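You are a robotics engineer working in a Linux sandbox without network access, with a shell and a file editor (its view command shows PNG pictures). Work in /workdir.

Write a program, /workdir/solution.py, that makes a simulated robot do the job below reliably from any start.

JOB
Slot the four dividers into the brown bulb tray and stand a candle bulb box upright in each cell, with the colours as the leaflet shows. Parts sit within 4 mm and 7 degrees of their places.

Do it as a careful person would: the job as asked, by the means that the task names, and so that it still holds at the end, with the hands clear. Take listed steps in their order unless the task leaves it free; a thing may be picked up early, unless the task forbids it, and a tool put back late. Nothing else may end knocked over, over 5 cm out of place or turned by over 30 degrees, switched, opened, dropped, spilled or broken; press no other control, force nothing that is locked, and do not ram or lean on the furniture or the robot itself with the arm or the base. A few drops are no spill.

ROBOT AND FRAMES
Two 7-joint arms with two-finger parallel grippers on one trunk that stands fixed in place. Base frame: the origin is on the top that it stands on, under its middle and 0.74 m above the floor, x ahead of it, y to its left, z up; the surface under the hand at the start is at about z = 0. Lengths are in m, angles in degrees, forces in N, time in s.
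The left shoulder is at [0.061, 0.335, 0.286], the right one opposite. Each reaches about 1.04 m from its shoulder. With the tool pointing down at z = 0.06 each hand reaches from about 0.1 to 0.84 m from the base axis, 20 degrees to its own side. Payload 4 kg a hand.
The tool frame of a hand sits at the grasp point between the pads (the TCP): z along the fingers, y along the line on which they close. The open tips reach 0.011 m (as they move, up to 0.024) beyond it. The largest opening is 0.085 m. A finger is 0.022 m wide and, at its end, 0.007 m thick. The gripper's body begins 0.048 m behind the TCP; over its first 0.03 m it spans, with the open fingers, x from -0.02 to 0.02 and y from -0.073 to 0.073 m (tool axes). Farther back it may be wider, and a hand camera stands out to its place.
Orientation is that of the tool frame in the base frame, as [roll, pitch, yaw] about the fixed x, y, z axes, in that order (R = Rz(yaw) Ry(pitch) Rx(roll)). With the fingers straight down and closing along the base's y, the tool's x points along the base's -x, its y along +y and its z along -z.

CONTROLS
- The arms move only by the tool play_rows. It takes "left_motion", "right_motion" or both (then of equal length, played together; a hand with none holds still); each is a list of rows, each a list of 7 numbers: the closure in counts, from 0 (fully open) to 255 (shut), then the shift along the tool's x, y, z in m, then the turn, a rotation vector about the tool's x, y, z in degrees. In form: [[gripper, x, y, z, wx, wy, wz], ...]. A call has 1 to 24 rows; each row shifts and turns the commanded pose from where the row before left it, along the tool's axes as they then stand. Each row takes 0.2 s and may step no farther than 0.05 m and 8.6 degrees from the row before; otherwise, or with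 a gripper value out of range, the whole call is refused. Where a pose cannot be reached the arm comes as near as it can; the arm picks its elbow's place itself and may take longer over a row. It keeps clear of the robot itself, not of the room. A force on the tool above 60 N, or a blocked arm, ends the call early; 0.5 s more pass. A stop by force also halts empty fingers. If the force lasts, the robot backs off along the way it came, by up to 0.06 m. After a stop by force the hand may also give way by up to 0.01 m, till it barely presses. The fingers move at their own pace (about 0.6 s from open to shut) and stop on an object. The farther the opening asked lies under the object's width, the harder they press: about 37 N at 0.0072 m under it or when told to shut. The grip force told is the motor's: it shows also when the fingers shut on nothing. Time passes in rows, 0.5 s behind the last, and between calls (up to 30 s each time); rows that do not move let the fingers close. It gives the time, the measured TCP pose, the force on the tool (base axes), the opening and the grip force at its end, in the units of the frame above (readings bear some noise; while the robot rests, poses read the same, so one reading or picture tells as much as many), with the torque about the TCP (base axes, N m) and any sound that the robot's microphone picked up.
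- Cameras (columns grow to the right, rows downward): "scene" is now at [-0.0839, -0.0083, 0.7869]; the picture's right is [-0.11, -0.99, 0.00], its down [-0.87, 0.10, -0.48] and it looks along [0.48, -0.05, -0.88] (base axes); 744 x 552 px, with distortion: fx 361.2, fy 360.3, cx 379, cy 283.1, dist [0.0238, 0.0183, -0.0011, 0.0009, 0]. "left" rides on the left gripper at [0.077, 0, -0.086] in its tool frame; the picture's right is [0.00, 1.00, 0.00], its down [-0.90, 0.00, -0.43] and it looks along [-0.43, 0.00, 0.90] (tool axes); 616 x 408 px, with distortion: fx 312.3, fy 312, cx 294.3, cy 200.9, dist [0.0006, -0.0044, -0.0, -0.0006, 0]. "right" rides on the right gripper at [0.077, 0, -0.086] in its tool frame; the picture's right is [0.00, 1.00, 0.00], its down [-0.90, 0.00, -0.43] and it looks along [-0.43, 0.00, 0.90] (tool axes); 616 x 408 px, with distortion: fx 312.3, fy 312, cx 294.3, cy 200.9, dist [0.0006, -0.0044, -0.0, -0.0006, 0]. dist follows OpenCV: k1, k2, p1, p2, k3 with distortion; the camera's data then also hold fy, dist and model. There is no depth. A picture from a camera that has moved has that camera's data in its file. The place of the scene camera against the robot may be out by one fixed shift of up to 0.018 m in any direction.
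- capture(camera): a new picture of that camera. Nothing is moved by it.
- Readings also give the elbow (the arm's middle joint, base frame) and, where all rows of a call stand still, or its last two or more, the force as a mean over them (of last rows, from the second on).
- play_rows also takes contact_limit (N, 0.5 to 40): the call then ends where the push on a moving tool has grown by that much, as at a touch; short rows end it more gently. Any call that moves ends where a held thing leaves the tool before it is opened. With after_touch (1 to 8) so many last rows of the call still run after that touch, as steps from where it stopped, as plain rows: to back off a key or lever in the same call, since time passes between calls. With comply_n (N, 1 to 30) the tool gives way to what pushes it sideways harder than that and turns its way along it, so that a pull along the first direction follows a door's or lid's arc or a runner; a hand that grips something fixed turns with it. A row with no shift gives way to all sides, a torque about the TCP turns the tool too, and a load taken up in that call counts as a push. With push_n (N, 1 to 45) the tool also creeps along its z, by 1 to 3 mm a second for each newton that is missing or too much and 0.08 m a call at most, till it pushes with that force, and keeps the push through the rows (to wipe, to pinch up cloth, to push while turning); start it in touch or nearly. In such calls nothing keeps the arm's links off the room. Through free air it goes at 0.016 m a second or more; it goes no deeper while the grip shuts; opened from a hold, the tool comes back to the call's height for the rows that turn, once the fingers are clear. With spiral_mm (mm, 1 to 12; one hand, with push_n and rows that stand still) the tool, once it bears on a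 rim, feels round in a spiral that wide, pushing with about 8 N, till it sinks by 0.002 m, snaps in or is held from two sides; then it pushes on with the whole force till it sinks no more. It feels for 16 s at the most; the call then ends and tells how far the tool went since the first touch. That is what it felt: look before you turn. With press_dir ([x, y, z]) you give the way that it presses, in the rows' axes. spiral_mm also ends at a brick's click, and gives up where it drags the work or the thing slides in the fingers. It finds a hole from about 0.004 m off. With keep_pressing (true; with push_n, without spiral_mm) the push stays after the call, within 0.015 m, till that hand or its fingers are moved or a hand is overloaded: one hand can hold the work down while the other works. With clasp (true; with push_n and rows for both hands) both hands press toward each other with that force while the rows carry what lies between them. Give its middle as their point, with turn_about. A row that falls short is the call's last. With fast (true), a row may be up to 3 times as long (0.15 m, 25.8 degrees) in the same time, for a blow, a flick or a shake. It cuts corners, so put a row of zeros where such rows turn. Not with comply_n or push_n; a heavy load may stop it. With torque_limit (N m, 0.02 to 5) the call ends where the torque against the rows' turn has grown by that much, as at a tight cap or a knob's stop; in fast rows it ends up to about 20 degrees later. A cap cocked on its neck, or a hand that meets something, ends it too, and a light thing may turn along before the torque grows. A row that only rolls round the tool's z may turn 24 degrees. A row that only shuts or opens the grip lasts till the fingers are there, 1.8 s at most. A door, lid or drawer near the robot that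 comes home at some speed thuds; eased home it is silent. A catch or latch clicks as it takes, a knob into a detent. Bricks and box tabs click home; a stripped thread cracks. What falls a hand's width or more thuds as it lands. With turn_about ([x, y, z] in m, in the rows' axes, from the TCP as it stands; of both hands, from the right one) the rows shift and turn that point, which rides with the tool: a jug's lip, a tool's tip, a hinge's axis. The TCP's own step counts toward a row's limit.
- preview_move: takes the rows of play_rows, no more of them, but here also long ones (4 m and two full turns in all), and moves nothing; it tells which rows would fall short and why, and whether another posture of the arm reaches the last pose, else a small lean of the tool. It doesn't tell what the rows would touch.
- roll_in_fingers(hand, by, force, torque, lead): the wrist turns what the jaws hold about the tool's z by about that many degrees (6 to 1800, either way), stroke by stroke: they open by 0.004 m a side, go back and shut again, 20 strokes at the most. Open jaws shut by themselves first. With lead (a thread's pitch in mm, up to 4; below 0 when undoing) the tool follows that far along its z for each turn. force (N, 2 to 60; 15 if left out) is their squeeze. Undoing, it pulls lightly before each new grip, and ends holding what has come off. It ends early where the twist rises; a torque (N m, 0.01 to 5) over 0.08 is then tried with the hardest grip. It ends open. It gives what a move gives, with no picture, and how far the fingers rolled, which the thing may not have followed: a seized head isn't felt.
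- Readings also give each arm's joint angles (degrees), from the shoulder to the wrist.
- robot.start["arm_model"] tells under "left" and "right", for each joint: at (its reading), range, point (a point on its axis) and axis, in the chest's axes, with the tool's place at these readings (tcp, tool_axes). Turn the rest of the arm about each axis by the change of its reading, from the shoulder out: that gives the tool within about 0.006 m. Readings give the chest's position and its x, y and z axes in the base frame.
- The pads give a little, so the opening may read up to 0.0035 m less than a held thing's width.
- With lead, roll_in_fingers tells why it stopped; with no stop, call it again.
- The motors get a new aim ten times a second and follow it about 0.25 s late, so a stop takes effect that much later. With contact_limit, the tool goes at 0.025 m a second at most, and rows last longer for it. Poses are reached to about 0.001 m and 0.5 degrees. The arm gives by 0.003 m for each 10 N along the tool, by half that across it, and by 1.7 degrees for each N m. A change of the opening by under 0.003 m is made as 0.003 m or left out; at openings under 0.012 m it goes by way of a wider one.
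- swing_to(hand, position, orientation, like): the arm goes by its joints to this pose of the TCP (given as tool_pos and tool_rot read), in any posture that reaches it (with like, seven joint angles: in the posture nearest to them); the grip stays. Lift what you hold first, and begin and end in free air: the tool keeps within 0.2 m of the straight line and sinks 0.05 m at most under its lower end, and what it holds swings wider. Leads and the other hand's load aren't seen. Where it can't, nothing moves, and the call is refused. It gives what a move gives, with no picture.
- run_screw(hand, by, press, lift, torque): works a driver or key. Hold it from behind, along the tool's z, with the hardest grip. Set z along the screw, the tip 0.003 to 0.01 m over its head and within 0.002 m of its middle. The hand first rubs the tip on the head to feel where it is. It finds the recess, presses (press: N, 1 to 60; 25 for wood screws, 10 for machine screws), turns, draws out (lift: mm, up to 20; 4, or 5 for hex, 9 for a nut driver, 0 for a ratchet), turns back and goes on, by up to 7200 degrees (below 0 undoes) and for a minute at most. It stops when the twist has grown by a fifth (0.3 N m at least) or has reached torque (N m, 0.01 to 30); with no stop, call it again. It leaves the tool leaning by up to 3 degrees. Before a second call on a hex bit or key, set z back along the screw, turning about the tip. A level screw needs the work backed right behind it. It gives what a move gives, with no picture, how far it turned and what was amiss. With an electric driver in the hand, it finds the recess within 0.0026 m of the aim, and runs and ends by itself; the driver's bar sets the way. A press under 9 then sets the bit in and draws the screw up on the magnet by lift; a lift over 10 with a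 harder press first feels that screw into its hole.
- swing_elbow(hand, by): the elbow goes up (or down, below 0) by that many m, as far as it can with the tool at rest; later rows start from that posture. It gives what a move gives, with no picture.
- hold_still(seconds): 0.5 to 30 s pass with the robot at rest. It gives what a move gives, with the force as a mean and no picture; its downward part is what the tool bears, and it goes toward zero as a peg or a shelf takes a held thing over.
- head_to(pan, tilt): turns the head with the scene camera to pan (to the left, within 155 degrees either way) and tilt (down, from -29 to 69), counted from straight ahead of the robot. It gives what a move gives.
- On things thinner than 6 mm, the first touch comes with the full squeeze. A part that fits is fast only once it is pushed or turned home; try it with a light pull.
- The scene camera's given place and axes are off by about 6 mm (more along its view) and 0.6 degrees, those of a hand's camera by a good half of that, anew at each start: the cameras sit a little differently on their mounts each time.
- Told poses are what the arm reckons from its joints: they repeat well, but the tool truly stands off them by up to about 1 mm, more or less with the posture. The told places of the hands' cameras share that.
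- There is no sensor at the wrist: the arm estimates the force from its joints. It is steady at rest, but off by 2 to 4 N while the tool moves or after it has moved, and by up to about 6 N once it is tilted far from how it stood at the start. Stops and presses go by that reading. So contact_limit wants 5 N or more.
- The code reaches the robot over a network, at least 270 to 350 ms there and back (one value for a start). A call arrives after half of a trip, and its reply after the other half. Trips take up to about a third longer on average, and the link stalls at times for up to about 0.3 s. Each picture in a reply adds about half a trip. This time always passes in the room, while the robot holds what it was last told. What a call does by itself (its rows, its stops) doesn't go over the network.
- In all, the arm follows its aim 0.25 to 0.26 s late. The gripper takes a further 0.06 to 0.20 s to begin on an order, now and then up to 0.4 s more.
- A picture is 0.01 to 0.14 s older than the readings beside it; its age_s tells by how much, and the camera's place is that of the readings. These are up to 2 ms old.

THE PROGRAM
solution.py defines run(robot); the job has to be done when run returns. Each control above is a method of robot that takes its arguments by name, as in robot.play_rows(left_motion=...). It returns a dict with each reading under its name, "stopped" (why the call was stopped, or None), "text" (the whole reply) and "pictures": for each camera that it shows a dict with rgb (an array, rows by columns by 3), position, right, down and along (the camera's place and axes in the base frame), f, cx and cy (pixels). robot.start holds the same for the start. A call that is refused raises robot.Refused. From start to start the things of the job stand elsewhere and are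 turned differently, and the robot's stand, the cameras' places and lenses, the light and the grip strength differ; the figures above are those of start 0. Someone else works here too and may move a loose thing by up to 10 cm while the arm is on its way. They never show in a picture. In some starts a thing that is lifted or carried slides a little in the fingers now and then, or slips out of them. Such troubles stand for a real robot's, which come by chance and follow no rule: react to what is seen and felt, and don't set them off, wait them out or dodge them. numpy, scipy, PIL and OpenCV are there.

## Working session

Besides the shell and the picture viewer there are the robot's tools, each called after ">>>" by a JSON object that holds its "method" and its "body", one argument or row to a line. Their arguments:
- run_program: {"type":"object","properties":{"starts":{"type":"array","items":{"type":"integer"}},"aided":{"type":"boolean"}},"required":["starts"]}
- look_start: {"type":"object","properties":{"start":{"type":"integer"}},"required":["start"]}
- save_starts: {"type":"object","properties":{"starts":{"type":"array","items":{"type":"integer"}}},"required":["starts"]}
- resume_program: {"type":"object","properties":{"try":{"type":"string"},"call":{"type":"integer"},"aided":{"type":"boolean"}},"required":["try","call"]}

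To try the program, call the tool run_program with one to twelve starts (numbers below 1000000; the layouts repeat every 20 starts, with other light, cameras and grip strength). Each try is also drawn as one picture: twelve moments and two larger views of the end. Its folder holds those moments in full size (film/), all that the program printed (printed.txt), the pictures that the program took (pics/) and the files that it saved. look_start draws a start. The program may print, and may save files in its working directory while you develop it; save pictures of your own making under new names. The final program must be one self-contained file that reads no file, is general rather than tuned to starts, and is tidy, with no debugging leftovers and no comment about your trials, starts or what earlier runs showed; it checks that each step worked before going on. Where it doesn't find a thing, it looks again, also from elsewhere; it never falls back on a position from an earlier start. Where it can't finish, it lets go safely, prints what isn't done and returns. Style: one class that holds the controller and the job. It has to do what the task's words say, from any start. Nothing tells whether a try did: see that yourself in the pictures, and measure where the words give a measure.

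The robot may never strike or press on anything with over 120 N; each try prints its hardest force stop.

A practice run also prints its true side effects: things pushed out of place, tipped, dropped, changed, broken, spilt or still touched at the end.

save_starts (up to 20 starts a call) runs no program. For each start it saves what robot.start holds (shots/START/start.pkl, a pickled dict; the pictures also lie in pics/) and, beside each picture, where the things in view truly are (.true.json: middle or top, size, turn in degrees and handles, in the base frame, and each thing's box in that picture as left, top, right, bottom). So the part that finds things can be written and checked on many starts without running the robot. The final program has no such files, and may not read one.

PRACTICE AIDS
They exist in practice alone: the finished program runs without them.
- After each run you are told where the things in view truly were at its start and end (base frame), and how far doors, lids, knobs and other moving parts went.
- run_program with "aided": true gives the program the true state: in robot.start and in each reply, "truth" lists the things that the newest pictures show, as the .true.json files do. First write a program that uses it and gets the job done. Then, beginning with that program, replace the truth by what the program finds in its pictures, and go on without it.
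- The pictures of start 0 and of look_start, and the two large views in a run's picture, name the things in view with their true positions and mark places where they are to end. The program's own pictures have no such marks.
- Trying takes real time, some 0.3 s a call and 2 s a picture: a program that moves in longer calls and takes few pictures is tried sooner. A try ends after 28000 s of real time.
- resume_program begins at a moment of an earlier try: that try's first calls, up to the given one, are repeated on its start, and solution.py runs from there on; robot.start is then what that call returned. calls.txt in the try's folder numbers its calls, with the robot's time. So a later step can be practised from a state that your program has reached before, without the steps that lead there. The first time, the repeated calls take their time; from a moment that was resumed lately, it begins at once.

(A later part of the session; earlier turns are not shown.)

>>> {"method": "run_program", "body": {
  "starts": [40,41,42,44,46,48,49,50,53,55],
  "aided": true
}}

```text
start 40: the program ran to its end; ended at 218 s after 103 calls; force stops 0; side effects: none; picture: runs/014_start40/film.png
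truly, at the start (base frame, m): long divider middle [0.363, 0.2, 0.039], turned -110.0 degrees; short divider middle [0.251, 0.241, 0.039], turned -110.0 degrees; short divider middle [0.288, 0.228, 0.039], turned -110.0 degrees; short divider middle [0.326, 0.214, 0.039], turned -110.0 degrees; green candle bulb box middle [0.438, -0.342, 0.05], turned 166.0 degrees; blue candle bulb box middle [0.267, -0.37, 0.05], turned 9.0 degrees; blue candle bulb box middle [0.351, -0.308, 0.05], turned 167.0 degrees; orange candle bulb box middle [0.173, -0.401, 0.05], turned -64.0 degrees; orange candle bulb box middle [0.389, -0.446, 0.05], turned 60.0 degrees; blue candle bulb box middle [0.382, -0.208, 0.05], turned 157.0 degrees; blue candle bulb box middle [0.268, -0.248, 0.05], turned 179.0 degrees; green candle bulb box middle [0.192, -0.044, 0.05], turned 156.0 degrees; bulb tray leaflet middle [0.552, 0.051, 0.133], turned -91.0 degrees; brown bulb tray middle [0.34, -0.005, 0.04], turned -90.0 degrees; divider rack middle [0.307, 0.221, 0.013], turned -110.0 degrees; grip shell middle [0.465, 0.474, 0.009], turned 0.0 degrees
truly, at the end (base frame, m): long divider middle [0.4, 0.184, 0.02], turned -111.0 degrees; short divider middle [0.249, 0.242, 0.039], turned -111.0 degrees; short divider middle [0.287, 0.228, 0.039], turned -111.0 degrees; short divider middle [0.324, 0.214, 0.039], turned -111.0 degrees; green candle bulb box middle [0.438, -0.342, 0.05], turned 166.0 degrees; blue candle bulb box middle [0.267, -0.37, 0.05], turned 9.0 degrees; blue candle bulb box middle [0.351, -0.308, 0.05], turned 167.0 degrees; orange candle bulb box middle [0.173, -0.401, 0.05], turned -64.0 degrees; orange candle bulb box middle [0.389, -0.446, 0.05], turned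 60.0 degrees; blue candle bulb box middle [0.382, -0.208, 0.05], turned 157.0 degrees; blue candle bulb box middle [0.268, -0.248, 0.05], turned 179.0 degrees; green candle bulb box middle [0.192, -0.044, 0.05], turned 156.0 degrees; blue tape roll middle [0.262, 0.485, 0.024], turned -90.0 degrees; black thumb nut middle [0.357, 0.481, 0.008], turned -90.0 degrees; divider rack middle [0.305, 0.222, 0.013], turned -111.0 degrees; grip shell middle [0.465, 0.474, 0.009], turned 0.0 degrees
Done: the dividers and the boxes are in the tray.
cpu 14 pictures 33 clock 218.1

start 41: the program ran to its end; ended at 145 s after 57 calls; force stops 0; side effects: none; picture: runs/014_start41/film.png
truly, at the start (base frame, m): long divider middle [0.411, 0.227, 0.039], turned -100.0 degrees; short divider middle [0.293, 0.249, 0.039], turned -100.0 degrees; short divider middle [0.333, 0.242, 0.039], turned -100.0 degrees; short divider middle [0.372, 0.235, 0.039], turned -100.0 degrees; green candle bulb box middle [0.205, -0.125, 0.05], turned -84.0 degrees; blue candle bulb box middle [0.397, 0.057, 0.05], turned 75.0 degrees; blue candle bulb box middle [0.229, -0.331, 0.05], turned -25.0 degrees; orange candle bulb box middle [0.138, -0.268, 0.05], turned 45.0 degrees; orange candle bulb box middle [0.042, -0.092, 0.05], turned -54.0 degrees; blue candle bulb box middle [0.371, -0.121, 0.05], turned -103.0 degrees; blue candle bulb box middle [0.519, -0.24, 0.05], turned -177.0 degrees; green candle bulb box middle [0.34, -0.267, 0.05], turned -6.0 degrees; bulb tray leaflet middle [0.559, 0.054, 0.133], turned -92.0 degrees; divider rack middle [0.352, 0.238, 0.013], turned -100.0 degrees; brown bulb tray middle [0.29, 0.045, 0.04], turned -90.0 degrees
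truly, at the end (base frame, m): long divider middle [0.391, 0.231, 0.044], turned -101.0 degrees; short divider middle [0.293, 0.249, 0.039], turned -101.0 degrees; short divider middle [0.333, 0.242, 0.039], turned -101.0 degrees; short divider middle [0.37, 0.235, 0.039], turned -101.0 degrees; green candle bulb box middle [0.205, -0.125, 0.05], turned -84.0 degrees; blue candle bulb box middle [0.397, 0.057, 0.05], turned 75.0 degrees; blue candle bulb box middle [0.229, -0.331, 0.05], turned -25.0 degrees; orange candle bulb box middle [0.138, -0.268, 0.05], turned 45.0 degrees; orange candle bulb box middle [0.042, -0.092, 0.05], turned -54.0 degrees; blue candle bulb box middle [0.371, -0.121, 0.05], turned -103.0 degrees; blue candle bulb box middle [0.519, -0.24, 0.05], turned -177.0 degrees; green candle bulb box middle [0.34, -0.267, 0.05], turned -6.0 degrees; divider rack middle [0.352, 0.238, 0.013], turned -101.0 degrees; black thumb nut middle [0.307, 0.531, 0.008], turned -90.0 degrees; blue tape roll middle [0.212, 0.535, 0.024], turned -90.0 degrees; grip shell middle [0.415, 0.524, 0.009], turned 0.0 degrees
Stopped: the long part slipped out of the fingers. Not done: long divider, middle divider, left divider, right divider, box 1 of t
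cpu 11 pictures 20 clock 144.9

start 42: the program ran to its end; ended at 324 s after 151 calls; force stops 0; side effects: none; picture: runs/014_start42/film.png
truly, at the start (base frame, m): long divider middle [0.313, 0.149, 0.039], turned -75.0 degrees; short divider middle [0.197, 0.118, 0.039], turned -75.0 degrees; short divider middle [0.236, 0.128, 0.039], turned -75.0 degrees; short divider middle [0.274, 0.139, 0.039], turned -75.0 degrees; green candle bulb box middle [0.315, -0.373, 0.05], turned -21.0 degrees; blue candle bulb box middle [0.086, -0.216, 0.05], turned -22.0 degrees; blue candle bulb box middle [0.277, -0.273, 0.05], turned 77.0 degrees; orange candle bulb box middle [0.503, -0.342, 0.05], turned 168.0 degrees; orange candle bulb box middle [0.142, -0.41, 0.05], turned -165.0 degrees; blue candle bulb box middle [0.343, -0.306, 0.05], turned 167.0 degrees; blue candle bulb box middle [0.441, -0.55, 0.05], turned -14.0 degrees; green candle bulb box middle [0.154, -0.161, 0.05], turned -109.0 degrees; bulb tray leaflet middle [0.511, -0.028, 0.133], turned -95.0 degrees; brown bulb tray middle [0.29, -0.105, 0.04], turned -90.0 degrees; divider rack middle [0.255, 0.133, 0.013], turned -75.0 degrees; grip shell middle [0.415, 0.374, 0.009], turned 0.0 degrees
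truly, at the end (base frame, m): long divider middle [0.291, -0.105, 0.042], turned -90.0 degrees; short divider middle [0.163, 0.108, 0.017], turned -75.0 degrees; short divider middle [0.277, 0.13, 0.039], turned -75.0 degrees; short divider middle [0.292, -0.105, 0.042], turned 179.0 degrees; green candle bulb box middle [0.315, -0.373, 0.05], turned -21.0 degrees; blue candle bulb box middle [0.086, -0.216, 0.05], turned -22.0 degrees; blue candle bulb box middle [0.277, -0.273, 0.05], turned 77.0 degrees; orange candle bulb box middle [0.503, -0.342, 0.05], turned 168.0 degrees; orange candle bulb box middle [0.142, -0.41, 0.05], turned -165.0 degrees; blue candle bulb box middle [0.343, -0.306, 0.05], turned 167.0 degrees; blue candle bulb box middle [0.441, -0.55, 0.05], turned -14.0 degrees; green candle bulb box middle [0.154, -0.161, 0.05], turned -109.0 degrees; black thumb nut middle [0.307, 0.381, 0.008], turned -90.0 degrees; blue tape roll middle [0.212, 0.385, 0.024], turned -90.0 degrees; black thumb nut middle [0.307, 0.448, 0.008], turned -90.0 degrees; grip shell middle [0.415, 0.374, 0.009], turned 0.0 degrees
Done: the dividers and the boxes are in the tray.
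cpu 15 pictures 36 clock 323.5

start 44: the program ran to its end; ended at 263 s after 126 calls; force stops 0; side effects: none; picture: runs/014_start44/film.png
truly, at the start (base frame, m): long divider middle [0.283, 0.263, 0.039], turned -87.0 degrees; short divider middle [0.163, 0.256, 0.039], turned -87.0 degrees; short divider middle [0.203, 0.259, 0.039], turned -87.0 degrees; short divider middle [0.243, 0.261, 0.039], turned -87.0 degrees; blue candle bulb box middle [0.304, -0.226, 0.05], turned -99.0 degrees; blue candle bulb box middle [0.233, -0.032, 0.05], turned -33.0 degrees; orange candle bulb box middle [0.22, -0.174, 0.05], turned 173.0 degrees; orange candle bulb box middle [0.508, -0.235, 0.05], turned -34.0 degrees; blue candle bulb box middle [0.375, -0.286, 0.05], turned 132.0 degrees; blue candle bulb box middle [0.398, -0.367, 0.05], turned -144.0 degrees; green candle bulb box middle [0.442, -0.056, 0.05], turned -84.0 degrees; bulb tray leaflet middle [0.601, 0.029, 0.133], turned -87.0 degrees; brown bulb tray middle [0.34, -0.005, 0.04], turned -90.0 degrees; divider rack middle [0.223, 0.26, 0.013], turned -87.0 degrees; grip shell middle [0.465, 0.474, 0.009], turned 0.0 degrees; black thumb nut middle [0.357, 0.481, 0.008], turned -90.0 degrees
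truly, at the end (base frame, m): long divider middle [0.339, -0.005, 0.042], turned -90.0 degrees; short divider middle [0.162, 0.256, 0.039], turned -87.0 degrees; short divider middle [0.224, 0.26, 0.043], turned -87.0 degrees; short divider middle [0.246, 0.256, 0.039], turned -87.0 degrees; green candle bulb box middle [0.13, -0.423, 0.05], turned 112.0 degrees; blue candle bulb box middle [0.304, -0.226, 0.05], turned -99.0 degrees; blue candle bulb box middle [0.233, -0.032, 0.05], turned -33.0 degrees; orange candle bulb box middle [0.22, -0.174, 0.05], turned 173.0 degrees; orange candle bulb box middle [0.508, -0.235, 0.05], turned -34.0 degrees; blue candle bulb box middle [0.375, -0.286, 0.05], turned 132.0 degrees; blue candle bulb box middle [0.398, -0.367, 0.05], turned -144.0 degrees; green candle bulb box middle [0.442, -0.056, 0.05], turned -84.0 degrees; blue tape roll middle [0.262, 0.485, 0.024], turned -90.0 degrees; black thumb nut middle [0.357, 0.481, 0.008], turned -90.0 degrees; divider rack middle [0.223, 0.26, 0.013], turned -87.0 degrees; grip shell middle [0.465, 0.474, 0.009], turned 0.0 degrees
Done: the dividers and the boxes are in the tray.
cpu 15 pictures 38 clock 262.6

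start 46: the program ran to its end; ended at 227 s after 106 calls; force stops 0; side effects: none; picture: runs/014_start46/film.png
truly, at the start (base frame, m): long divider middle [0.362, 0.216, 0.039], turned -58.0 degrees; short divider middle [0.26, 0.153, 0.039], turned -58.0 degrees; short divider middle [0.294, 0.174, 0.039], turned -58.0 degrees; short divider middle [0.328, 0.195, 0.039], turned -58.0 degrees; green candle bulb box middle [0.307, -0.329, 0.05], turned 2.0 degrees; blue candle bulb box middle [0.503, -0.266, 0.05], turned 35.0 degrees; blue candle bulb box middle [0.183, -0.39, 0.05], turned 4.0 degrees; orange candle bulb box middle [0.388, -0.202, 0.05], turned -10.0 degrees; orange candle bulb box middle [0.294, -0.498, 0.05], turned -59.0 degrees; blue candle bulb box middle [0.511, -0.344, 0.05], turned 58.0 degrees; blue candle bulb box middle [0.185, -0.115, 0.05], turned -66.0 degrees; green candle bulb box middle [0.187, 0.013, 0.05], turned 173.0 degrees; brown bulb tray middle [0.34, -0.055, 0.04], turned -90.0 degrees; divider rack middle [0.311, 0.185, 0.013], turned -58.0 degrees; bulb tray leaflet middle [0.608, -0.011, 0.133], turned -91.0 degrees
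truly, at the end (base frame, m): long divider middle [0.343, 0.206, 0.044], turned -58.0 degrees; short divider middle [0.259, 0.153, 0.039], turned -58.0 degrees; short divider middle [0.293, 0.174, 0.039], turned -58.0 degrees; short divider middle [0.325, 0.194, 0.039], turned -58.0 degrees; green candle bulb box middle [0.307, -0.329, 0.05], turned 2.0 degrees; blue candle bulb box middle [0.503, -0.266, 0.05], turned 35.0 degrees; blue candle bulb box middle [0.183, -0.39, 0.05], turned 4.0 degrees; orange candle bulb box middle [0.388, -0.202, 0.05], turned -10.0 degrees; orange candle bulb box middle [0.294, -0.498, 0.05], turned -59.0 degrees; blue candle bulb box middle [0.511, -0.344, 0.05], turned 58.0 degrees; blue candle bulb box middle [0.185, -0.115, 0.05], turned -66.0 degrees; green candle bulb box middle [0.187, 0.013, 0.05], turned 173.0 degrees; blue tape roll middle [0.262, 0.435, 0.024], turned -90.0 degrees; black thumb nut middle [0.357, 0.431, 0.008], turned -90.0 degrees; black thumb nut middle [0.357, 0.498, 0.008], turned -90.0 degrees; grip shell middle [0.465, 0.424, 0.009], turned 0.0 degrees
Done: the dividers and the boxes are in the tray.
cpu 14 pictures 33 clock 226.9

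start 48: the program ran to its end; ended at 164 s after 66 calls; force stops 0; side effects: none; picture: runs/014_start48/film.png
truly, at the start (base frame, m): long divider middle [0.335, 0.364, 0.039], turned -102.0 degrees; short divider middle [0.218, 0.389, 0.039], turned -102.0 degrees; short divider middle [0.257, 0.381, 0.039], turned -102.0 degrees; short divider middle [0.296, 0.373, 0.039], turned -102.0 degrees; green candle bulb box middle [0.111, -0.18, 0.05], turned -17.0 degrees; blue candle bulb box middle [0.335, -0.07, 0.05], turned -124.0 degrees; blue candle bulb box middle [0.196, 0.214, 0.05], turned -75.0 degrees; orange candle bulb box middle [0.471, -0.109, 0.05], turned -114.0 degrees; orange candle bulb box middle [0.184, -0.324, 0.05], turned -157.0 degrees; blue candle bulb box middle [0.07, -0.07, 0.05], turned 85.0 degrees; blue candle bulb box middle [0.462, 0.043, 0.05], turned 134.0 degrees; green candle bulb box middle [0.203, -0.125, 0.05], turned 56.0 degrees; black thumb nut middle [0.357, 0.581, 0.008], turned -90.0 degrees; brown bulb tray middle [0.34, 0.095, 0.04], turned -90.0 degrees; grip shell middle [0.465, 0.574, 0.009], turned 0.0 degrees; blue tape roll middle [0.262, 0.585, 0.024], turned -90.0 degrees
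truly, at the end (base frame, m): long divider middle [0.333, 0.366, 0.039], turned -102.0 degrees; short divider middle [0.218, 0.389, 0.039], turned -102.0 degrees; short divider middle [0.257, 0.381, 0.039], turned -102.0 degrees; short divider middle [0.296, 0.373, 0.039], turned -102.0 degrees; green candle bulb box middle [0.111, -0.18, 0.05], turned -17.0 degrees; blue candle bulb box middle [0.335, -0.07, 0.05], turned -124.0 degrees; blue candle bulb box middle [0.196, 0.214, 0.05], turned -75.0 degrees; orange candle bulb box middle [0.471, -0.109, 0.05], turned -114.0 degrees; orange candle bulb box middle [0.184, -0.324, 0.05], turned -157.0 degrees; blue candle bulb box middle [0.07, -0.07, 0.05], turned 85.0 degrees; blue candle bulb box middle [0.462, 0.043, 0.05], turned 134.0 degrees; green candle bulb box middle [0.203, -0.125, 0.05], turned 56.0 degrees; divider rack middle [0.276, 0.377, 0.013], turned -102.0 degrees; blue tape roll middle [0.262, 0.585, 0.024], turned -90.0 degrees; black thumb nut middle [0.357, 0.581, 0.008], turned -90.0 degrees; grip shell middle [0.465, 0.574, 0.009], turned 0.0 degrees
Stopped: the long divider is no longer where it was. Not done: long divider, middle divider, left divider, right divider, box 1 of
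cpu 12 pictures 22 clock 164.1

start 49: the program ran to its end; ended at 236 s after 109 calls; force stops 0; side effects: none; picture: runs/014_start49/film.png
truly, at the start (base frame, m): long divider middle [0.263, 0.192, 0.039], turned -68.0 degrees; short divider middle [0.152, 0.147, 0.039], turned -68.0 degrees; short divider middle [0.189, 0.162, 0.039], turned -68.0 degrees; short divider middle [0.226, 0.177, 0.039], turned -68.0 degrees; green candle bulb box middle [0.164, -0.247, 0.05], turned -35.0 degrees; blue candle bulb box middle [-0.07, -0.163, 0.05], turned 37.0 degrees; blue candle bulb box middle [0.24, -0.434, 0.05], turned 87.0 degrees; orange candle bulb box middle [0.372, -0.468, 0.05], turned 137.0 degrees; orange candle bulb box middle [0.301, -0.271, 0.05], turned -169.0 degrees; blue candle bulb box middle [0.352, -0.194, 0.05], turned -65.0 degrees; blue candle bulb box middle [0.317, -0.356, 0.05], turned -115.0 degrees; green candle bulb box middle [0.082, -0.076, 0.05], turned -156.0 degrees; bulb tray leaflet middle [0.514, -0.055, 0.133], turned -90.0 degrees; brown bulb tray middle [0.24, -0.055, 0.04], turned -90.0 degrees; divider rack middle [0.208, 0.169, 0.013], turned -68.0 degrees
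truly, at the end (base frame, m): long divider middle [0.244, 0.183, 0.043], turned -69.0 degrees; short divider middle [0.151, 0.148, 0.039], turned -69.0 degrees; short divider middle [0.188, 0.162, 0.039], turned -69.0 degrees; short divider middle [0.223, 0.176, 0.039], turned -69.0 degrees; green candle bulb box middle [0.164, -0.247, 0.05], turned -35.0 degrees; blue candle bulb box middle [-0.07, -0.163, 0.05], turned 37.0 degrees; blue candle bulb box middle [0.24, -0.434, 0.05], turned 87.0 degrees; orange candle bulb box middle [0.372, -0.468, 0.05], turned 137.0 degrees; orange candle bulb box middle [0.301, -0.271, 0.05], turned -169.0 degrees; blue candle bulb box middle [0.352, -0.194, 0.05], turned -65.0 degrees; blue candle bulb box middle [0.317, -0.356, 0.05], turned -115.0 degrees; green candle bulb box middle [0.082, -0.076, 0.05], turned -156.0 degrees; grip shell middle [0.365, 0.424, 0.009], turned 0.0 degrees; black thumb nut middle [0.257, 0.431, 0.008], turned -90.0 degrees; black thumb nut middle [0.257, 0.498, 0.008], turned -90.0 degrees; blue tape roll middle [0.162, 0.435, 0.024], turned -90.0 degrees
Done: the dividers and the boxes are in the tray.
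cpu 14 pictures 33 clock 235.6

start 50: the program ran to its end; ended at 212 s after 93 calls; force stops 0; side effects: none; picture: runs/014_start50/film.png
truly, at the start (base frame, m): long divider middle [0.318, 0.326, 0.039], turned -108.0 degrees; short divider middle [0.204, 0.363, 0.039], turned -108.0 degrees; short divider middle [0.242, 0.351, 0.039], turned -108.0 degrees; short divider middle [0.28, 0.339, 0.039], turned -108.0 degrees; green candle bulb box middle [0.389, -0.259, 0.05], turned -29.0 degrees; blue candle bulb box middle [0.085, -0.079, 0.05], turned 89.0 degrees; blue candle bulb box middle [0.122, 0.02, 0.05], turned 14.0 degrees; orange candle bulb box middle [0.401, -0.109, 0.05], turned -140.0 degrees; orange candle bulb box middle [0.242, -0.256, 0.05], turned -3.0 degrees; blue candle bulb box middle [0.455, -0.255, 0.05], turned 102.0 degrees; blue candle bulb box middle [0.319, -0.189, 0.05], turned 67.0 degrees; green candle bulb box middle [0.218, -0.001, 0.05], turned -94.0 degrees; brown bulb tray middle [0.34, 0.095, 0.04], turned -90.0 degrees; grip shell middle [0.465, 0.574, 0.009], turned 0.0 degrees; bulb tray leaflet middle [0.561, 0.155, 0.133], turned -91.0 degrees; black thumb nut middle [0.357, 0.581, 0.008], turned -90.0 degrees
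truly, at the end (base frame, m): long divider middle [0.295, 0.334, 0.044], turned -109.0 degrees; short divider middle [0.2, 0.366, 0.039], turned -109.0 degrees; short divider middle [0.238, 0.353, 0.039], turned -109.0 degrees; short divider middle [0.274, 0.341, 0.039], turned -109.0 degrees; green candle bulb box middle [0.389, -0.259, 0.05], turned -29.0 degrees; blue candle bulb box middle [0.085, -0.079, 0.05], turned 89.0 degrees; blue candle bulb box middle [0.122, 0.02, 0.05], turned 14.0 degrees; orange candle bulb box middle [0.401, -0.109, 0.05], turned -140.0 degrees; orange candle bulb box middle [0.242, -0.256, 0.05], turned -3.0 degrees; blue candle bulb box middle [0.455, -0.255, 0.05], turned 102.0 degrees; blue candle bulb box middle [0.319, -0.189, 0.05], turned 67.0 degrees; green candle bulb box middle [0.218, -0.001, 0.05], turned -94.0 degrees; divider rack middle [0.257, 0.347, 0.013], turned -109.0 degrees; blue tape roll middle [0.262, 0.585, 0.024], turned -90.0 degrees; black thumb nut middle [0.357, 0.581, 0.008], turned -90.0 degrees; bulb tray leaflet middle [0.561, 0.155, 0.133], turned -91.0 degrees
Done: the dividers and the boxes are in the tray.
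cpu 12 pictures 30 clock 212.0

start 53: the program ran to its end; ended at 311 s after 142 calls; force stops 0; side effects: none; picture: runs/014_start53/film.png
truly, at the start (base frame, m): long divider middle [0.286, 0.082, 0.039], turned -80.0 degrees; short divider middle [0.168, 0.063, 0.039], turned -80.0 degrees; short divider middle [0.208, 0.069, 0.039], turned -80.0 degrees; short divider middle [0.247, 0.076, 0.039], turned -80.0 degrees; green candle bulb box middle [0.266, -0.591, 0.05], turned 61.0 degrees; blue candle bulb box middle [0.316, -0.399, 0.05], turned -175.0 degrees; orange candle bulb box middle [0.165, -0.39, 0.05], turned -81.0 degrees; orange candle bulb box middle [0.327, -0.51, 0.05], turned -114.0 degrees; blue candle bulb box middle [0.427, -0.392, 0.05], turned 45.0 degrees; blue candle bulb box middle [0.166, -0.3, 0.05], turned -70.0 degrees; green candle bulb box middle [0.235, -0.211, 0.05], turned -106.0 degrees; bulb tray leaflet middle [0.602, -0.209, 0.133], turned -90.0 degrees; brown bulb tray middle [0.34, -0.205, 0.04], turned -90.0 degrees; divider rack middle [0.227, 0.072, 0.013], turned -80.0 degrees
truly, at the end (base frame, m): long divider middle [0.34, -0.205, 0.042], turned 90.0 degrees; short divider middle [0.166, 0.062, 0.039], turned -80.0 degrees; short divider middle [0.187, 0.065, 0.044], turned -80.0 degrees; short divider middle [0.34, -0.204, 0.042], turned 180.0 degrees; green candle bulb box middle [0.266, -0.591, 0.05], turned 61.0 degrees; blue candle bulb box middle [0.106, -0.457, 0.05], turned -96.0 degrees; blue candle bulb box middle [0.316, -0.399, 0.05], turned -175.0 degrees; orange candle bulb box middle [0.165, -0.39, 0.05], turned -81.0 degrees; orange candle bulb box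 middle [0.327, -0.51, 0.05], turned -114.0 degrees; blue candle bulb box middle [0.427, -0.392, 0.05], turned 45.0 degrees; blue candle bulb box middle [0.166, -0.3, 0.05], turned -70.0 degrees; green candle bulb box middle [0.235, -0.211, 0.05], turned -106.0 degrees; brown bulb tray middle [0.339, -0.205, 0.04], turned -90.0 degrees; black thumb nut middle [0.357, 0.348, 0.008], turned -90.0 degrees; brake nut middle [0.355, 0.415, 0.008], turned -90.0 degrees; blue tape roll middle [0.262, 0.285, 0.024], turned -90.0 degrees
Done: the dividers and the boxes are in the tray.
cpu 16 pictures 39 clock 311.1

start 55: the program ran to its end; ended at 209 s after 92 calls; force stops 0; side effects: none; picture: runs/014_start55/film.png
truly, at the start (base frame, m): long divider middle [0.494, 0.216, 0.039], turned -79.0 degrees; short divider middle [0.377, 0.192, 0.039], turned -79.0 degrees; short divider middle [0.416, 0.2, 0.039], turned -79.0 degrees; short divider middle [0.455, 0.208, 0.039], turned -79.0 degrees; green candle bulb box middle [0.304, -0.236, 0.05], turned 137.0 degrees; blue candle bulb box middle [0.326, -0.485, 0.05], turned -46.0 degrees; blue candle bulb box middle [0.361, -0.306, 0.05], turned -140.0 degrees; orange candle bulb box middle [0.221, 0.008, 0.05], turned 35.0 degrees; orange candle bulb box middle [0.151, -0.257, 0.05], turned 119.0 degrees; blue candle bulb box middle [0.412, -0.4, 0.05], turned -105.0 degrees; blue candle bulb box middle [0.382, -0.235, 0.05], turned -13.0 degrees; green candle bulb box middle [0.194, -0.362, 0.05], turned -27.0 degrees; divider rack middle [0.435, 0.204, 0.013], turned -79.0 degrees; brown bulb tray middle [0.34, -0.055, 0.04], turned -90.0 degrees; bulb tray leaflet middle [0.603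, -0.118, 0.133], turned -87.0 degrees; grip shell middle [0.465, 0.424, 0.009], turned 0.0 degrees
truly, at the end (base frame, m): long divider middle [0.339, -0.055, 0.042], turned -90.0 degrees; short divider middle [0.382, 0.194, 0.039], turned -79.0 degrees; short divider middle [0.418, 0.202, 0.039], turned -79.0 degrees; short divider middle [0.457, 0.209, 0.039], turned -79.0 degrees; green candle bulb box middle [0.304, -0.236, 0.05], turned 137.0 degrees; blue candle bulb box middle [0.326, -0.485, 0.05], turned -46.0 degrees; blue candle bulb box middle [0.361, -0.306, 0.05], turned -140.0 degrees; orange candle bulb box middle [0.221, 0.008, 0.05], turned 35.0 degrees; orange candle bulb box middle [0.151, -0.257, 0.05], turned 119.0 degrees; blue candle bulb box middle [0.412, -0.4, 0.05], turned -105.0 degrees; blue candle bulb box middle [0.382, -0.235, 0.05], turned -13.0 degrees; green candle bulb box middle [0.194, -0.362, 0.05], turned -27.0 degrees; blue tape roll middle [0.262, 0.435, 0.024], turned -90.0 degrees; black thumb nut middle [0.357, 0.431, 0.008], turned -90.0 degrees; black thumb nut middle [0.357, 0.498, 0.008], turned -90.0 degrees; grip shell middle [0.465, 0.424, 0.009], turned 0.0 degrees
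Stopped: the short divider is no longer where it was. Not done: middle divider, left divider, right divider, box 1 of the back row
cpu 13 pictures 28 clock 209.1
```

```bash
cd /workdir; ls; wc -l src/*.py; cat dev/build.sh; cat src/00_head.py src/02_vision.py
```

```text
dev
pics
runs
shots
solution.py
src
src_v1
start0
v
  122 src/00_head.py
  253 src/02_vision.py
  150 src/03_shapes.py
   21 src/10_init.py
  226 src/20_arm.py
   83 src/30_move.py
  101 src/40_see.py
  156 src/45_find.py
  134 src/50_handle.py
   91 src/55_dividers.py
  139 src/60_boxes.py
   78 src/70_job.py
 1554 total
#!/bin/bash
# usage: build.sh [dev [hookfile]]
cd /workdir
cat src/*.py > solution.py
if [ "$1" = dev ]; then
  if [ -n "$2" ]; then sed "/^#HOOKS/r $2" dev/logger.py >> solution.py; else cat dev/logger.py >> solution.py; fi
fi
python3 -m pyflakes solution.py 2>/dev/null | grep -v "redefinition of unused 'run'"; python3 -c "import ast;ast.parse(open('solution.py').read())"; wc -l solution.py
"""Slot four dividers into the bulb tray and stand a candle bulb box in each cell.

Lengths are in metres and angles in radians unless a name or a call says degrees.
A pose is a 4 x 4 matrix in the base frame.
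"""
import contextlib
import itertools
from collections import Counter
from types import SimpleNamespace as Record

import cv2
import numpy as np
from scipy import ndimage, optimize
from scipy.sparse import csgraph
from scipy.spatial.transform import Rotation

HANDS = ("left", "right")
UP = np.array([0.0, 0.0, 1.0])

# The parts. The tray's frame lies on the bench under its middle, y along its length.
BOX = np.array([0.038, 0.038, 0.100])
CARD = 0.003
DIVIDER_HEIGHT = 0.058
DIVIDER_LENGTH = {"long": 0.191, "short": 0.082}
TRAY = np.array([0.091, 0.179, 0.071])
TRAY_FLOOR = 0.013
BOARD = np.array([0.1595, 0.2495, 0.009])
PITCH = np.array([0.044, 0.044])
RACK = np.array([0.100, 0.160, 0.026])
RACK_FLOOR = 0.010
RACK_SLOTS = (-0.06, -0.02, 0.02, 0.06)
SHEET = np.array([0.420, 0.297])
PANEL_MIDDLE = np.array([0.0, -0.126, 0.064])
PANEL_PITCH = 0.031
COLOURS = ("blue", "green", "orange")
WALL_BESIDE_TRAY = 0.595

# Cells are (row, column): the back row is 0, and columns count from the right.
CELLS = list(itertools.product(range(2), range(4)))
FILLING_ORDER = [(0, 0), (0, 1), (0, 2), (0, 3), (1, 0), (1, 2), (1, 1), (1, 3)]
SLOTS = {"long divider": ("long", 0), "middle divider": ("short", 0),
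         "left divider": ("short", 1), "right divider": ("short", -1)}

# The robot.
FULL_OPENING = 0.085
CARD_GRIP = 0.021
WRIST_TO_TCP = 0.3095
UPPER_ARM, FOREARM = 0.4208, 0.3143
ALL_ROUND = np.radians(np.arange(0, 360, 45))

# Raised where a step did not work out; the job then looks again and retries.
Trouble = RuntimeError


def pose(position=(0, 0, 0), turn=(0, 0, 0)):
    """A pose from a position and a rotation vector or matrix."""
    result = np.eye(4)
    result[:3, 3] = position
    result[:3, :3] = turn if np.ndim(turn) == 2 else Rotation.from_rotvec(turn).as_matrix()
    return result


def upright(x, y, z, yaw):
    return pose((x, y, z), (0, 0, yaw))


def inverse(frame):
    return pose(-frame[:3, :3].T @ frame[:3, 3], frame[:3, :3].T)


def apply(frame, points):
    return np.asarray(points) @ frame[:3, :3].T + frame[:3, 3]


def shifted(frame, shift):
    return pose(frame[:3, 3] + shift, frame[:3, :3])


def apart(a, b):
    """The distance between two poses as seen from above."""
    return np.linalg.norm(a[:2, 3] - b[:2, 3])


def heading(frame):
    return np.arctan2(frame[1, 0], frame[0, 0])


def turn_of(frame):
    return Rotation.from_matrix(frame[:3, :3]).as_rotvec()


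def tool_down(position, facing, lean=0.0):
    """Fingers down, the camera looking towards `facing`, the tips leaning that way by `lean`."""
    return pose(position, (0, 0, facing)) @ pose(turn=(0, np.pi - lean, 0))


def tip_reach(opening):
    """How far the finger tips stand beyond the TCP."""
    return 0.0255 - 0.0135 * (opening / FULL_OPENING) ** 2.7


def spin(axis, angles):
    """Rotation matrices about one unit axis, one for each angle."""
    k = np.cross(np.eye(3), axis)
    angles = np.asarray(angles)[..., None, None]
    return np.eye(3) + np.sin(angles) * k + (1 - np.cos(angles)) * (k @ k)


def unit(vectors):
    return vectors / np.linalg.norm(vectors, axis=-1, keepdims=True)


def wrapped(angle, period=2 * np.pi):
    return (angle + period / 2) % period - period / 2


def roll_pitch_roll(turns):
    """The angles about z, y and z again that make up each rotation matrix."""
    return np.c_[np.arctan2(turns[:, 1, 2], turns[:, 0, 2]), np.arccos(np.clip(turns[:, 2, 2], -1, 1)),
                 np.arctan2(turns[:, 2, 1], -turns[:, 2, 0])]


# ---------------------------------------------------------------------- pictures

def undistorted(picture):
    """The picture as a pinhole camera would take it, and that camera's matrix."""
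    lens = np.array([[picture["f"], 0, picture["cx"]],
                     [0, picture.get("fy", picture["f"]), picture["cy"]], [0, 0, 1.0]])
    distortion = np.array(picture.get("dist", np.zeros(5)), float)
    return cv2.undistort(np.ascontiguousarray(picture["rgb"]), lens, distortion).astype(np.float32), lens


def bench_grey(image):
    """The colour cast and the brightness of the grey that fills most of a picture."""
    pixels = cv2.resize(image, None, fx=0.125, fy=0.125, interpolation=cv2.INTER_AREA).reshape(-1, 3) + 1
    pixels = pixels[pixels.mean(1) >= np.percentile(pixels.mean(1), 45)]
    tint = np.log(pixels / pixels.mean(1, keepdims=True))
    cast = np.zeros(3)
    for width in (0.12, 0.08, 0.05, 0.04, 0.04):
        weight = np.exp(-np.sum((tint - cast) ** 2, 1) / (2 * width ** 2)) + 1e-9
        cast = weight @ tint / weight.sum()
    return np.exp(cast), weight @ pixels.mean(1) / weight.sum()


def colour_maps(image):
    """How much each pixel of a balanced picture looks like each material, from 0 to 1."""
    logs = np.log(cv2.GaussianBlur(image, (0, 0), 0.8) + 0.04)
    red, yellow = logs[..., 0] - logs[..., 1], logs[..., 1] - logs[..., 2]

    def above(value, softness=0.08):
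        return np.clip(0.5 + value / softness, 0, 1)

    lit = above(logs.max(2) + 1.7, 0.3)
    maps = {"blue": above(-0.16 - yellow, 0.12) * above(0.05 - red),
            "green": above(-0.13 - red, 0.14) * above(yellow - 0.04),
            "orange": (above(red - np.minimum(0.19 + 0.36 * yellow, 0.46)) * above(yellow - 0.25)
                       * above(0.8 - red))}
    maps["brown"] = above(yellow - 0.15) * above(red - 0.05) * above(0.6 - red) * (1 - maps["orange"])
    maps["paper"] = above(logs[..., 1] - 0.05, 0.3) * above(red + yellow - 0.05) * above(0.2 - yellow)
    return {name: share * lit for name, share in maps.items()}


def project(view, points):
    """The pixels of points; those behind the camera land far outside the picture."""
    seen = apply(inverse(view.pose), points) @ view.lens.T
    return np.where(seen[..., 2:] > 0.01, seen[..., :2] / np.maximum(seen[..., 2:], 0.01), -1e4)


def on_level(view, pixels, height):
    """Where the rays through pixels meet a level plane."""
    pixels = np.asarray(pixels, float)
    rays = np.concatenate([pixels, np.ones_like(pixels[..., :1])], -1) @ np.linalg.inv(view.lens).T
    rays = rays @ view.pose[:3, :3].T
    return view.pose[:3, 3] + rays * (height - view.pose[2, 3]) / np.minimum(rays[..., 2:], -1e-3)


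def sample(image, pixels, outside=0.0):
    """The picture's values at an array of pixels."""
    flat = pixels.reshape(-1, pixels.shape[-2], 2).astype(np.float32)
    values = cv2.remap(image, flat, None, cv2.INTER_LINEAR, borderValue=(outside,) * 4)
    return values.reshape(pixels.shape[:-1] + image.shape[2:])


def in_sight(view, points, blocks=()):
    """Which points lie inside the picture with neither the robot nor a block before them."""
    pixels = project(view, points)
    depths = apply(inverse(view.pose), points)[..., 2]
    seen = sample(view.nearness, pixels.reshape(1, -1, 2), 1e3).reshape(depths.shape) * np.abs(depths) < 1
    return seen & unblocked(view.pose, points, blocks)


def unblocked(camera, points, blocks):
    """Which points have no block between them and a camera."""
    seen = np.ones(np.shape(points)[:-1], bool)
    for frame, size in blocks:
        eye, local = apply(inverse(frame), camera[:3, 3]), apply(inverse(frame), points)
        half, ray = np.asarray(size) / 2 - 0.0003, local - eye + 1e-12
        enter = ((-half * np.sign(ray) - eye) / ray).max(-1)
        leave = ((half * np.sign(ray) - eye) / ray).min(-1)
        seen &= (enter > leave) | (enter > 1) | (leave < 0)
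    return seen


# ---------------------------------------------------------------------- shapes

CORNERS = np.array(list(itertools.product((-0.5, 0.5), repeat=3)))
LATTICE = np.array(list(itertools.product(np.linspace(-0.5, 0.5, 8), repeat=3)))


def standing(size, foot=0.0, x=0.0, y=0.0):
    """A block (pose, size) with its underside at the given height."""
    return pose((x, y, foot + size[2] / 2)), np.asarray(size, float)


def placed(frame, blocks):
    return [(frame @ block, size) for block, size in blocks]


def blocks_of(things, but=()):
    return [(thing.pose, thing.size) for thing in things if not any(thing is other for other in but)]


def line(start, end, width=0.0, piece=0.0153):
    """A straight edge, or a cut edge of card of some width, as rows of (start, end, width)."""
    count = max(round(np.linalg.norm(np.subtract(end, start)) / piece), 1)
    stops = np.linspace(start, end, count + 1)
    return np.c_[stops[:-1], stops[1:], np.full(count, width)]


def block_edges(block, top=0.015, rest=0.015):
    """A block's edges, cut into pieces of one length round its top and of another elsewhere."""
    corners = apply(block[0], CORNERS * block[1])
    pairs = [(i, i + bit) for i in range(8) for bit in (1, 2, 4) if not i & bit]
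    return np.vstack([line(corners[i], corners[j], piece=top if i & 1 else rest) for i, j in pairs])


def silhouette(view, blocks, corner=(0, 0), shape=None):
    """The mask of blocks in the picture, or in a window of it."""
    mask = np.zeros(shape or view.image.shape[:2], np.uint8)
    for frame, size in blocks:
        pixels = project(view, apply(frame, CORNERS * size))
        if pixels.min() < -5e3:
            pixels = project(view, apply(frame, LATTICE * size))
            pixels = pixels[np.abs(pixels).max(1) < 5e3]
        if len(pixels) > 2:
            cv2.fillConvexPoly(mask, cv2.convexHull(np.int32((pixels - corner) * 8)), 1, shift=3)
    return mask


def match_silhouette(view, evidence, blocks, frames, reach):
    """Slides a shape over the bench from each of the frames; gives the best (score, frame)."""
    best = (-1.0, frames[0])
    for frame in frames:
        shape = placed(frame, blocks)
        pixels = np.vstack([project(view, apply(block, CORNERS * size)) for block, size in shape])
        scale = view.lens[0, 0] / np.linalg.norm(frame[:3, 3] - view.pose[:3, 3])
        rim, slide = int(0.006 * scale) + 2, int(reach * scale) + 1
        corner = np.floor(pixels.min(0)) - rim
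        width, height = np.int32(pixels.max(0) - corner) + rim + 2
        if max(width, height) > 900:
            continue
        inside = silhouette(view, shape, corner, (height, width))
        around = cv2.dilate(inside, np.ones((2 * rim + 1,) * 2, np.uint8)) - inside
        template = np.float32(inside / max(inside.sum(), 1) - 0.7 * around / max(around.sum(), 1))
        window = cv2.warpAffine(evidence, np.c_[np.eye(2), slide - corner],
                                (int(width) + 2 * slide, int(height) + 2 * slide))
        _, score, _, at = cv2.minMaxLoc(cv2.matchTemplate(window, template, cv2.TM_CCORR))
        if score > best[0]:
            middle = (frame @ blocks[0][0])[:3, 3]
            moved = on_level(view, project(view, middle) + np.subtract(at, slide), middle[2])
            best = (score, shifted(frame, moved - middle))
    return best


# ---------------------------------------------------------------------- fitting edges

def edge_candidates(view, frame, lines, reach):
    """Looks across each line for edges, or for the flutes of a cut edge of card.

    Gives the lines' normals in the picture, and the offsets along them and the strengths
    of the likeliest candidates.
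    """
    start, end = project(view, apply(frame, lines[:, :3])), project(view, apply(frame, lines[:, 3:6]))
    normals = unit((end - start)[:, ::-1] * [1, -1])
    offsets = np.arange(-reach - 6, reach + 6.1, 0.5)
    along = np.linspace(start, end, 16, endpoint=False).swapaxes(0, 1) + (end - start)[:, None] / 32
    patch = sample(view.image, along[:, :, None] + offsets[:, None] * normals[:, None, None])
    level = ndimage.gaussian_filter1d(patch.mean((1, 3)), 6, axis=1) + 0.25
    slope = ndimage.gaussian_filter1d(patch.mean(1), 1.3, axis=1, order=1) * 2
    tone = slope.mean(2, keepdims=True)
    response = np.linalg.norm(tone + 2.5 * (slope - tone), axis=2) / level / 0.08
    cut = lines[:, 6] > 0
    if cut.any():
        middles = (lines[cut, :3] + lines[cut, 3:6]) / 2
        aside = unit(np.cross(UP, lines[cut, 3:6] - lines[cut, :3])) * lines[cut, 6:]
        span = project(view, apply(frame, middles + aside)) - project(view, apply(frame, middles))
        width = np.maximum(np.abs(np.sum(span * normals[cut], 1)), 2)[:, None, None]
        window = np.exp(-(np.subtract.outer(offsets, offsets) / (0.45 * width)) ** 2)
        ripple = ndimage.gaussian_filter1d(patch[cut].mean(3), 0.8, axis=1, order=1).std(1) / level[cut]
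        ripple = (window @ ripple[..., None])[..., 0] / window.sum(2)
        response[cut] = np.maximum(ripple - np.percentile(ripple, 15, axis=1)[:, None], 0) / 0.01
    before, here, after = response[:, 11:-13], response[:, 12:-12], response[:, 13:-11]
    peaks = np.where((here > before) & (here >= after), here, 0)
    places = offsets[12:-12] + 0.25 * (after - before) / np.maximum(2 * here - before - after, 1e-9)
    best = np.argsort(-peaks, axis=1)[:, :int(reach / 4) + 2]
    peaks = np.take_along_axis(peaks, best, 1)
    places = np.where(peaks > 0, np.take_along_axis(places, best, 1), 0)
    return normals, places, peaks ** 2 / (peaks ** 2 + 0.5 * peaks + 0.5)


def fit(views, shape, frame, freedom, hidden_by=()):
    """Moves a shape until its lines lie on the edges in the views.

    `freedom` holds the likely errors along and about the frame's axes. Gives the pose, the
    share of the visible lines that found an edge, their number, and what each was matched to.
    """
    freedom = np.asarray(freedom, float)
    moves = np.diag(freedom)[freedom > 0]
    middles = (shape.lines[:, :3] + shape.lines[:, 3:6]) / 2
    random = np.random.default_rng(0)
    change = np.zeros(len(moves))

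    def moved(amounts):
        return frame @ pose(*np.split(amounts @ moves, 2))

    for stage in range(3):
        now, parts = moved(change), []
        for view in views:
            ends = apply(now, shape.lines[:, :6].reshape(-1, 2, 3))
            seen = in_sight(view, 0.9 * ends + 0.1 * ends[:, ::-1], [*placed(now, shape.blocks), *hidden_by])
            seen = seen.all(1) & (np.linalg.norm(np.diff(project(view, ends), axis=1)[:, 0], axis=1) > 2.5)
            pixels = project(view, apply(now, middles[seen]))
            slopes = np.stack([project(view, apply(moved(change + 0.01 * step), middles[seen])) - pixels
                               for step in np.eye(len(moves))], 1) / 0.01
            if seen.any():
                parts.append(Record(view=view, index=np.flatnonzero(seen), pixels=pixels, slopes=slopes))
        if sum(len(part.index) for part in parts) < 3:
            return Record(pose=frame, support=0.0, count=0, parts=[])
        spread = np.percentile(np.concatenate([np.linalg.norm(p.slopes, axis=1).max(1) for p in parts]), 80)
        reach = int(np.clip(2.5 * spread * (1, 0.3, 0)[stage], 3, 32))
        for part in parts:
            part.normals, part.places, part.strengths = edge_candidates(
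                part.view, now, shape.lines[part.index], reach)
        slopes = np.vstack([np.einsum("npk,nk->np", part.slopes, part.normals) for part in parts])
        places, strengths = (np.vstack([getattr(part, name) for part in parts])
                             for name in ("places", "strengths"))

        depths = np.concatenate([np.linalg.norm(apply(now, middles[part.index]) - part.view.pose[:3, 3], axis=1)
                                 for part in parts])
        play = 0.0004 * views[0].lens[0, 0] / depths[:, None]

        def votes(steps, tolerance):
            misses = places - (steps @ slopes.T)[..., None]
            return strengths * np.exp(-0.5 * misses ** 2 / (tolerance ** 2 + play ** 2))

        steps = np.zeros((1, len(moves)))
        for scatter in ((1.2, 0.5, 0.2, 0.08), (0.3, 0.1), ())[stage]:
            noise = random.normal(size=(150 * len(moves), len(moves))) * scatter
            steps = np.vstack([steps, steps[random.integers(len(steps), size=len(noise))] + noise])
            score = votes(steps, max(0.3 * scatter * spread, 0.6)).max(2).sum(1)
            steps = steps[np.argsort(0.3 * np.sum((change + steps) ** 2, 1) - score)[:12]]
        step = steps[0]
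        for tolerance in (1.1, 0.8, 0.6, 0.6, 0.6):
            weights = votes(step, tolerance)
            targets, weights = np.sum(weights * places, 1) / (weights.sum(1) + 1e-9), weights.max(1)
            normal = slopes.T * weights @ slopes + 0.3 * np.eye(len(moves))
            step = np.linalg.solve(normal, slopes.T @ (weights * targets) - 0.3 * change)
        change = change + step
    cuts = np.cumsum([len(part.index) for part in parts])[:-1]
    for part, target, weight in zip(parts, np.split(targets, cuts), np.split(weights, cuts)):
        part.points, part.weights = middles[part.index], weight
        part.pixels = part.pixels + target[:, None] * part.normals
    return Record(pose=moved(change), support=weights.mean(), count=len(weights), parts=parts)
```

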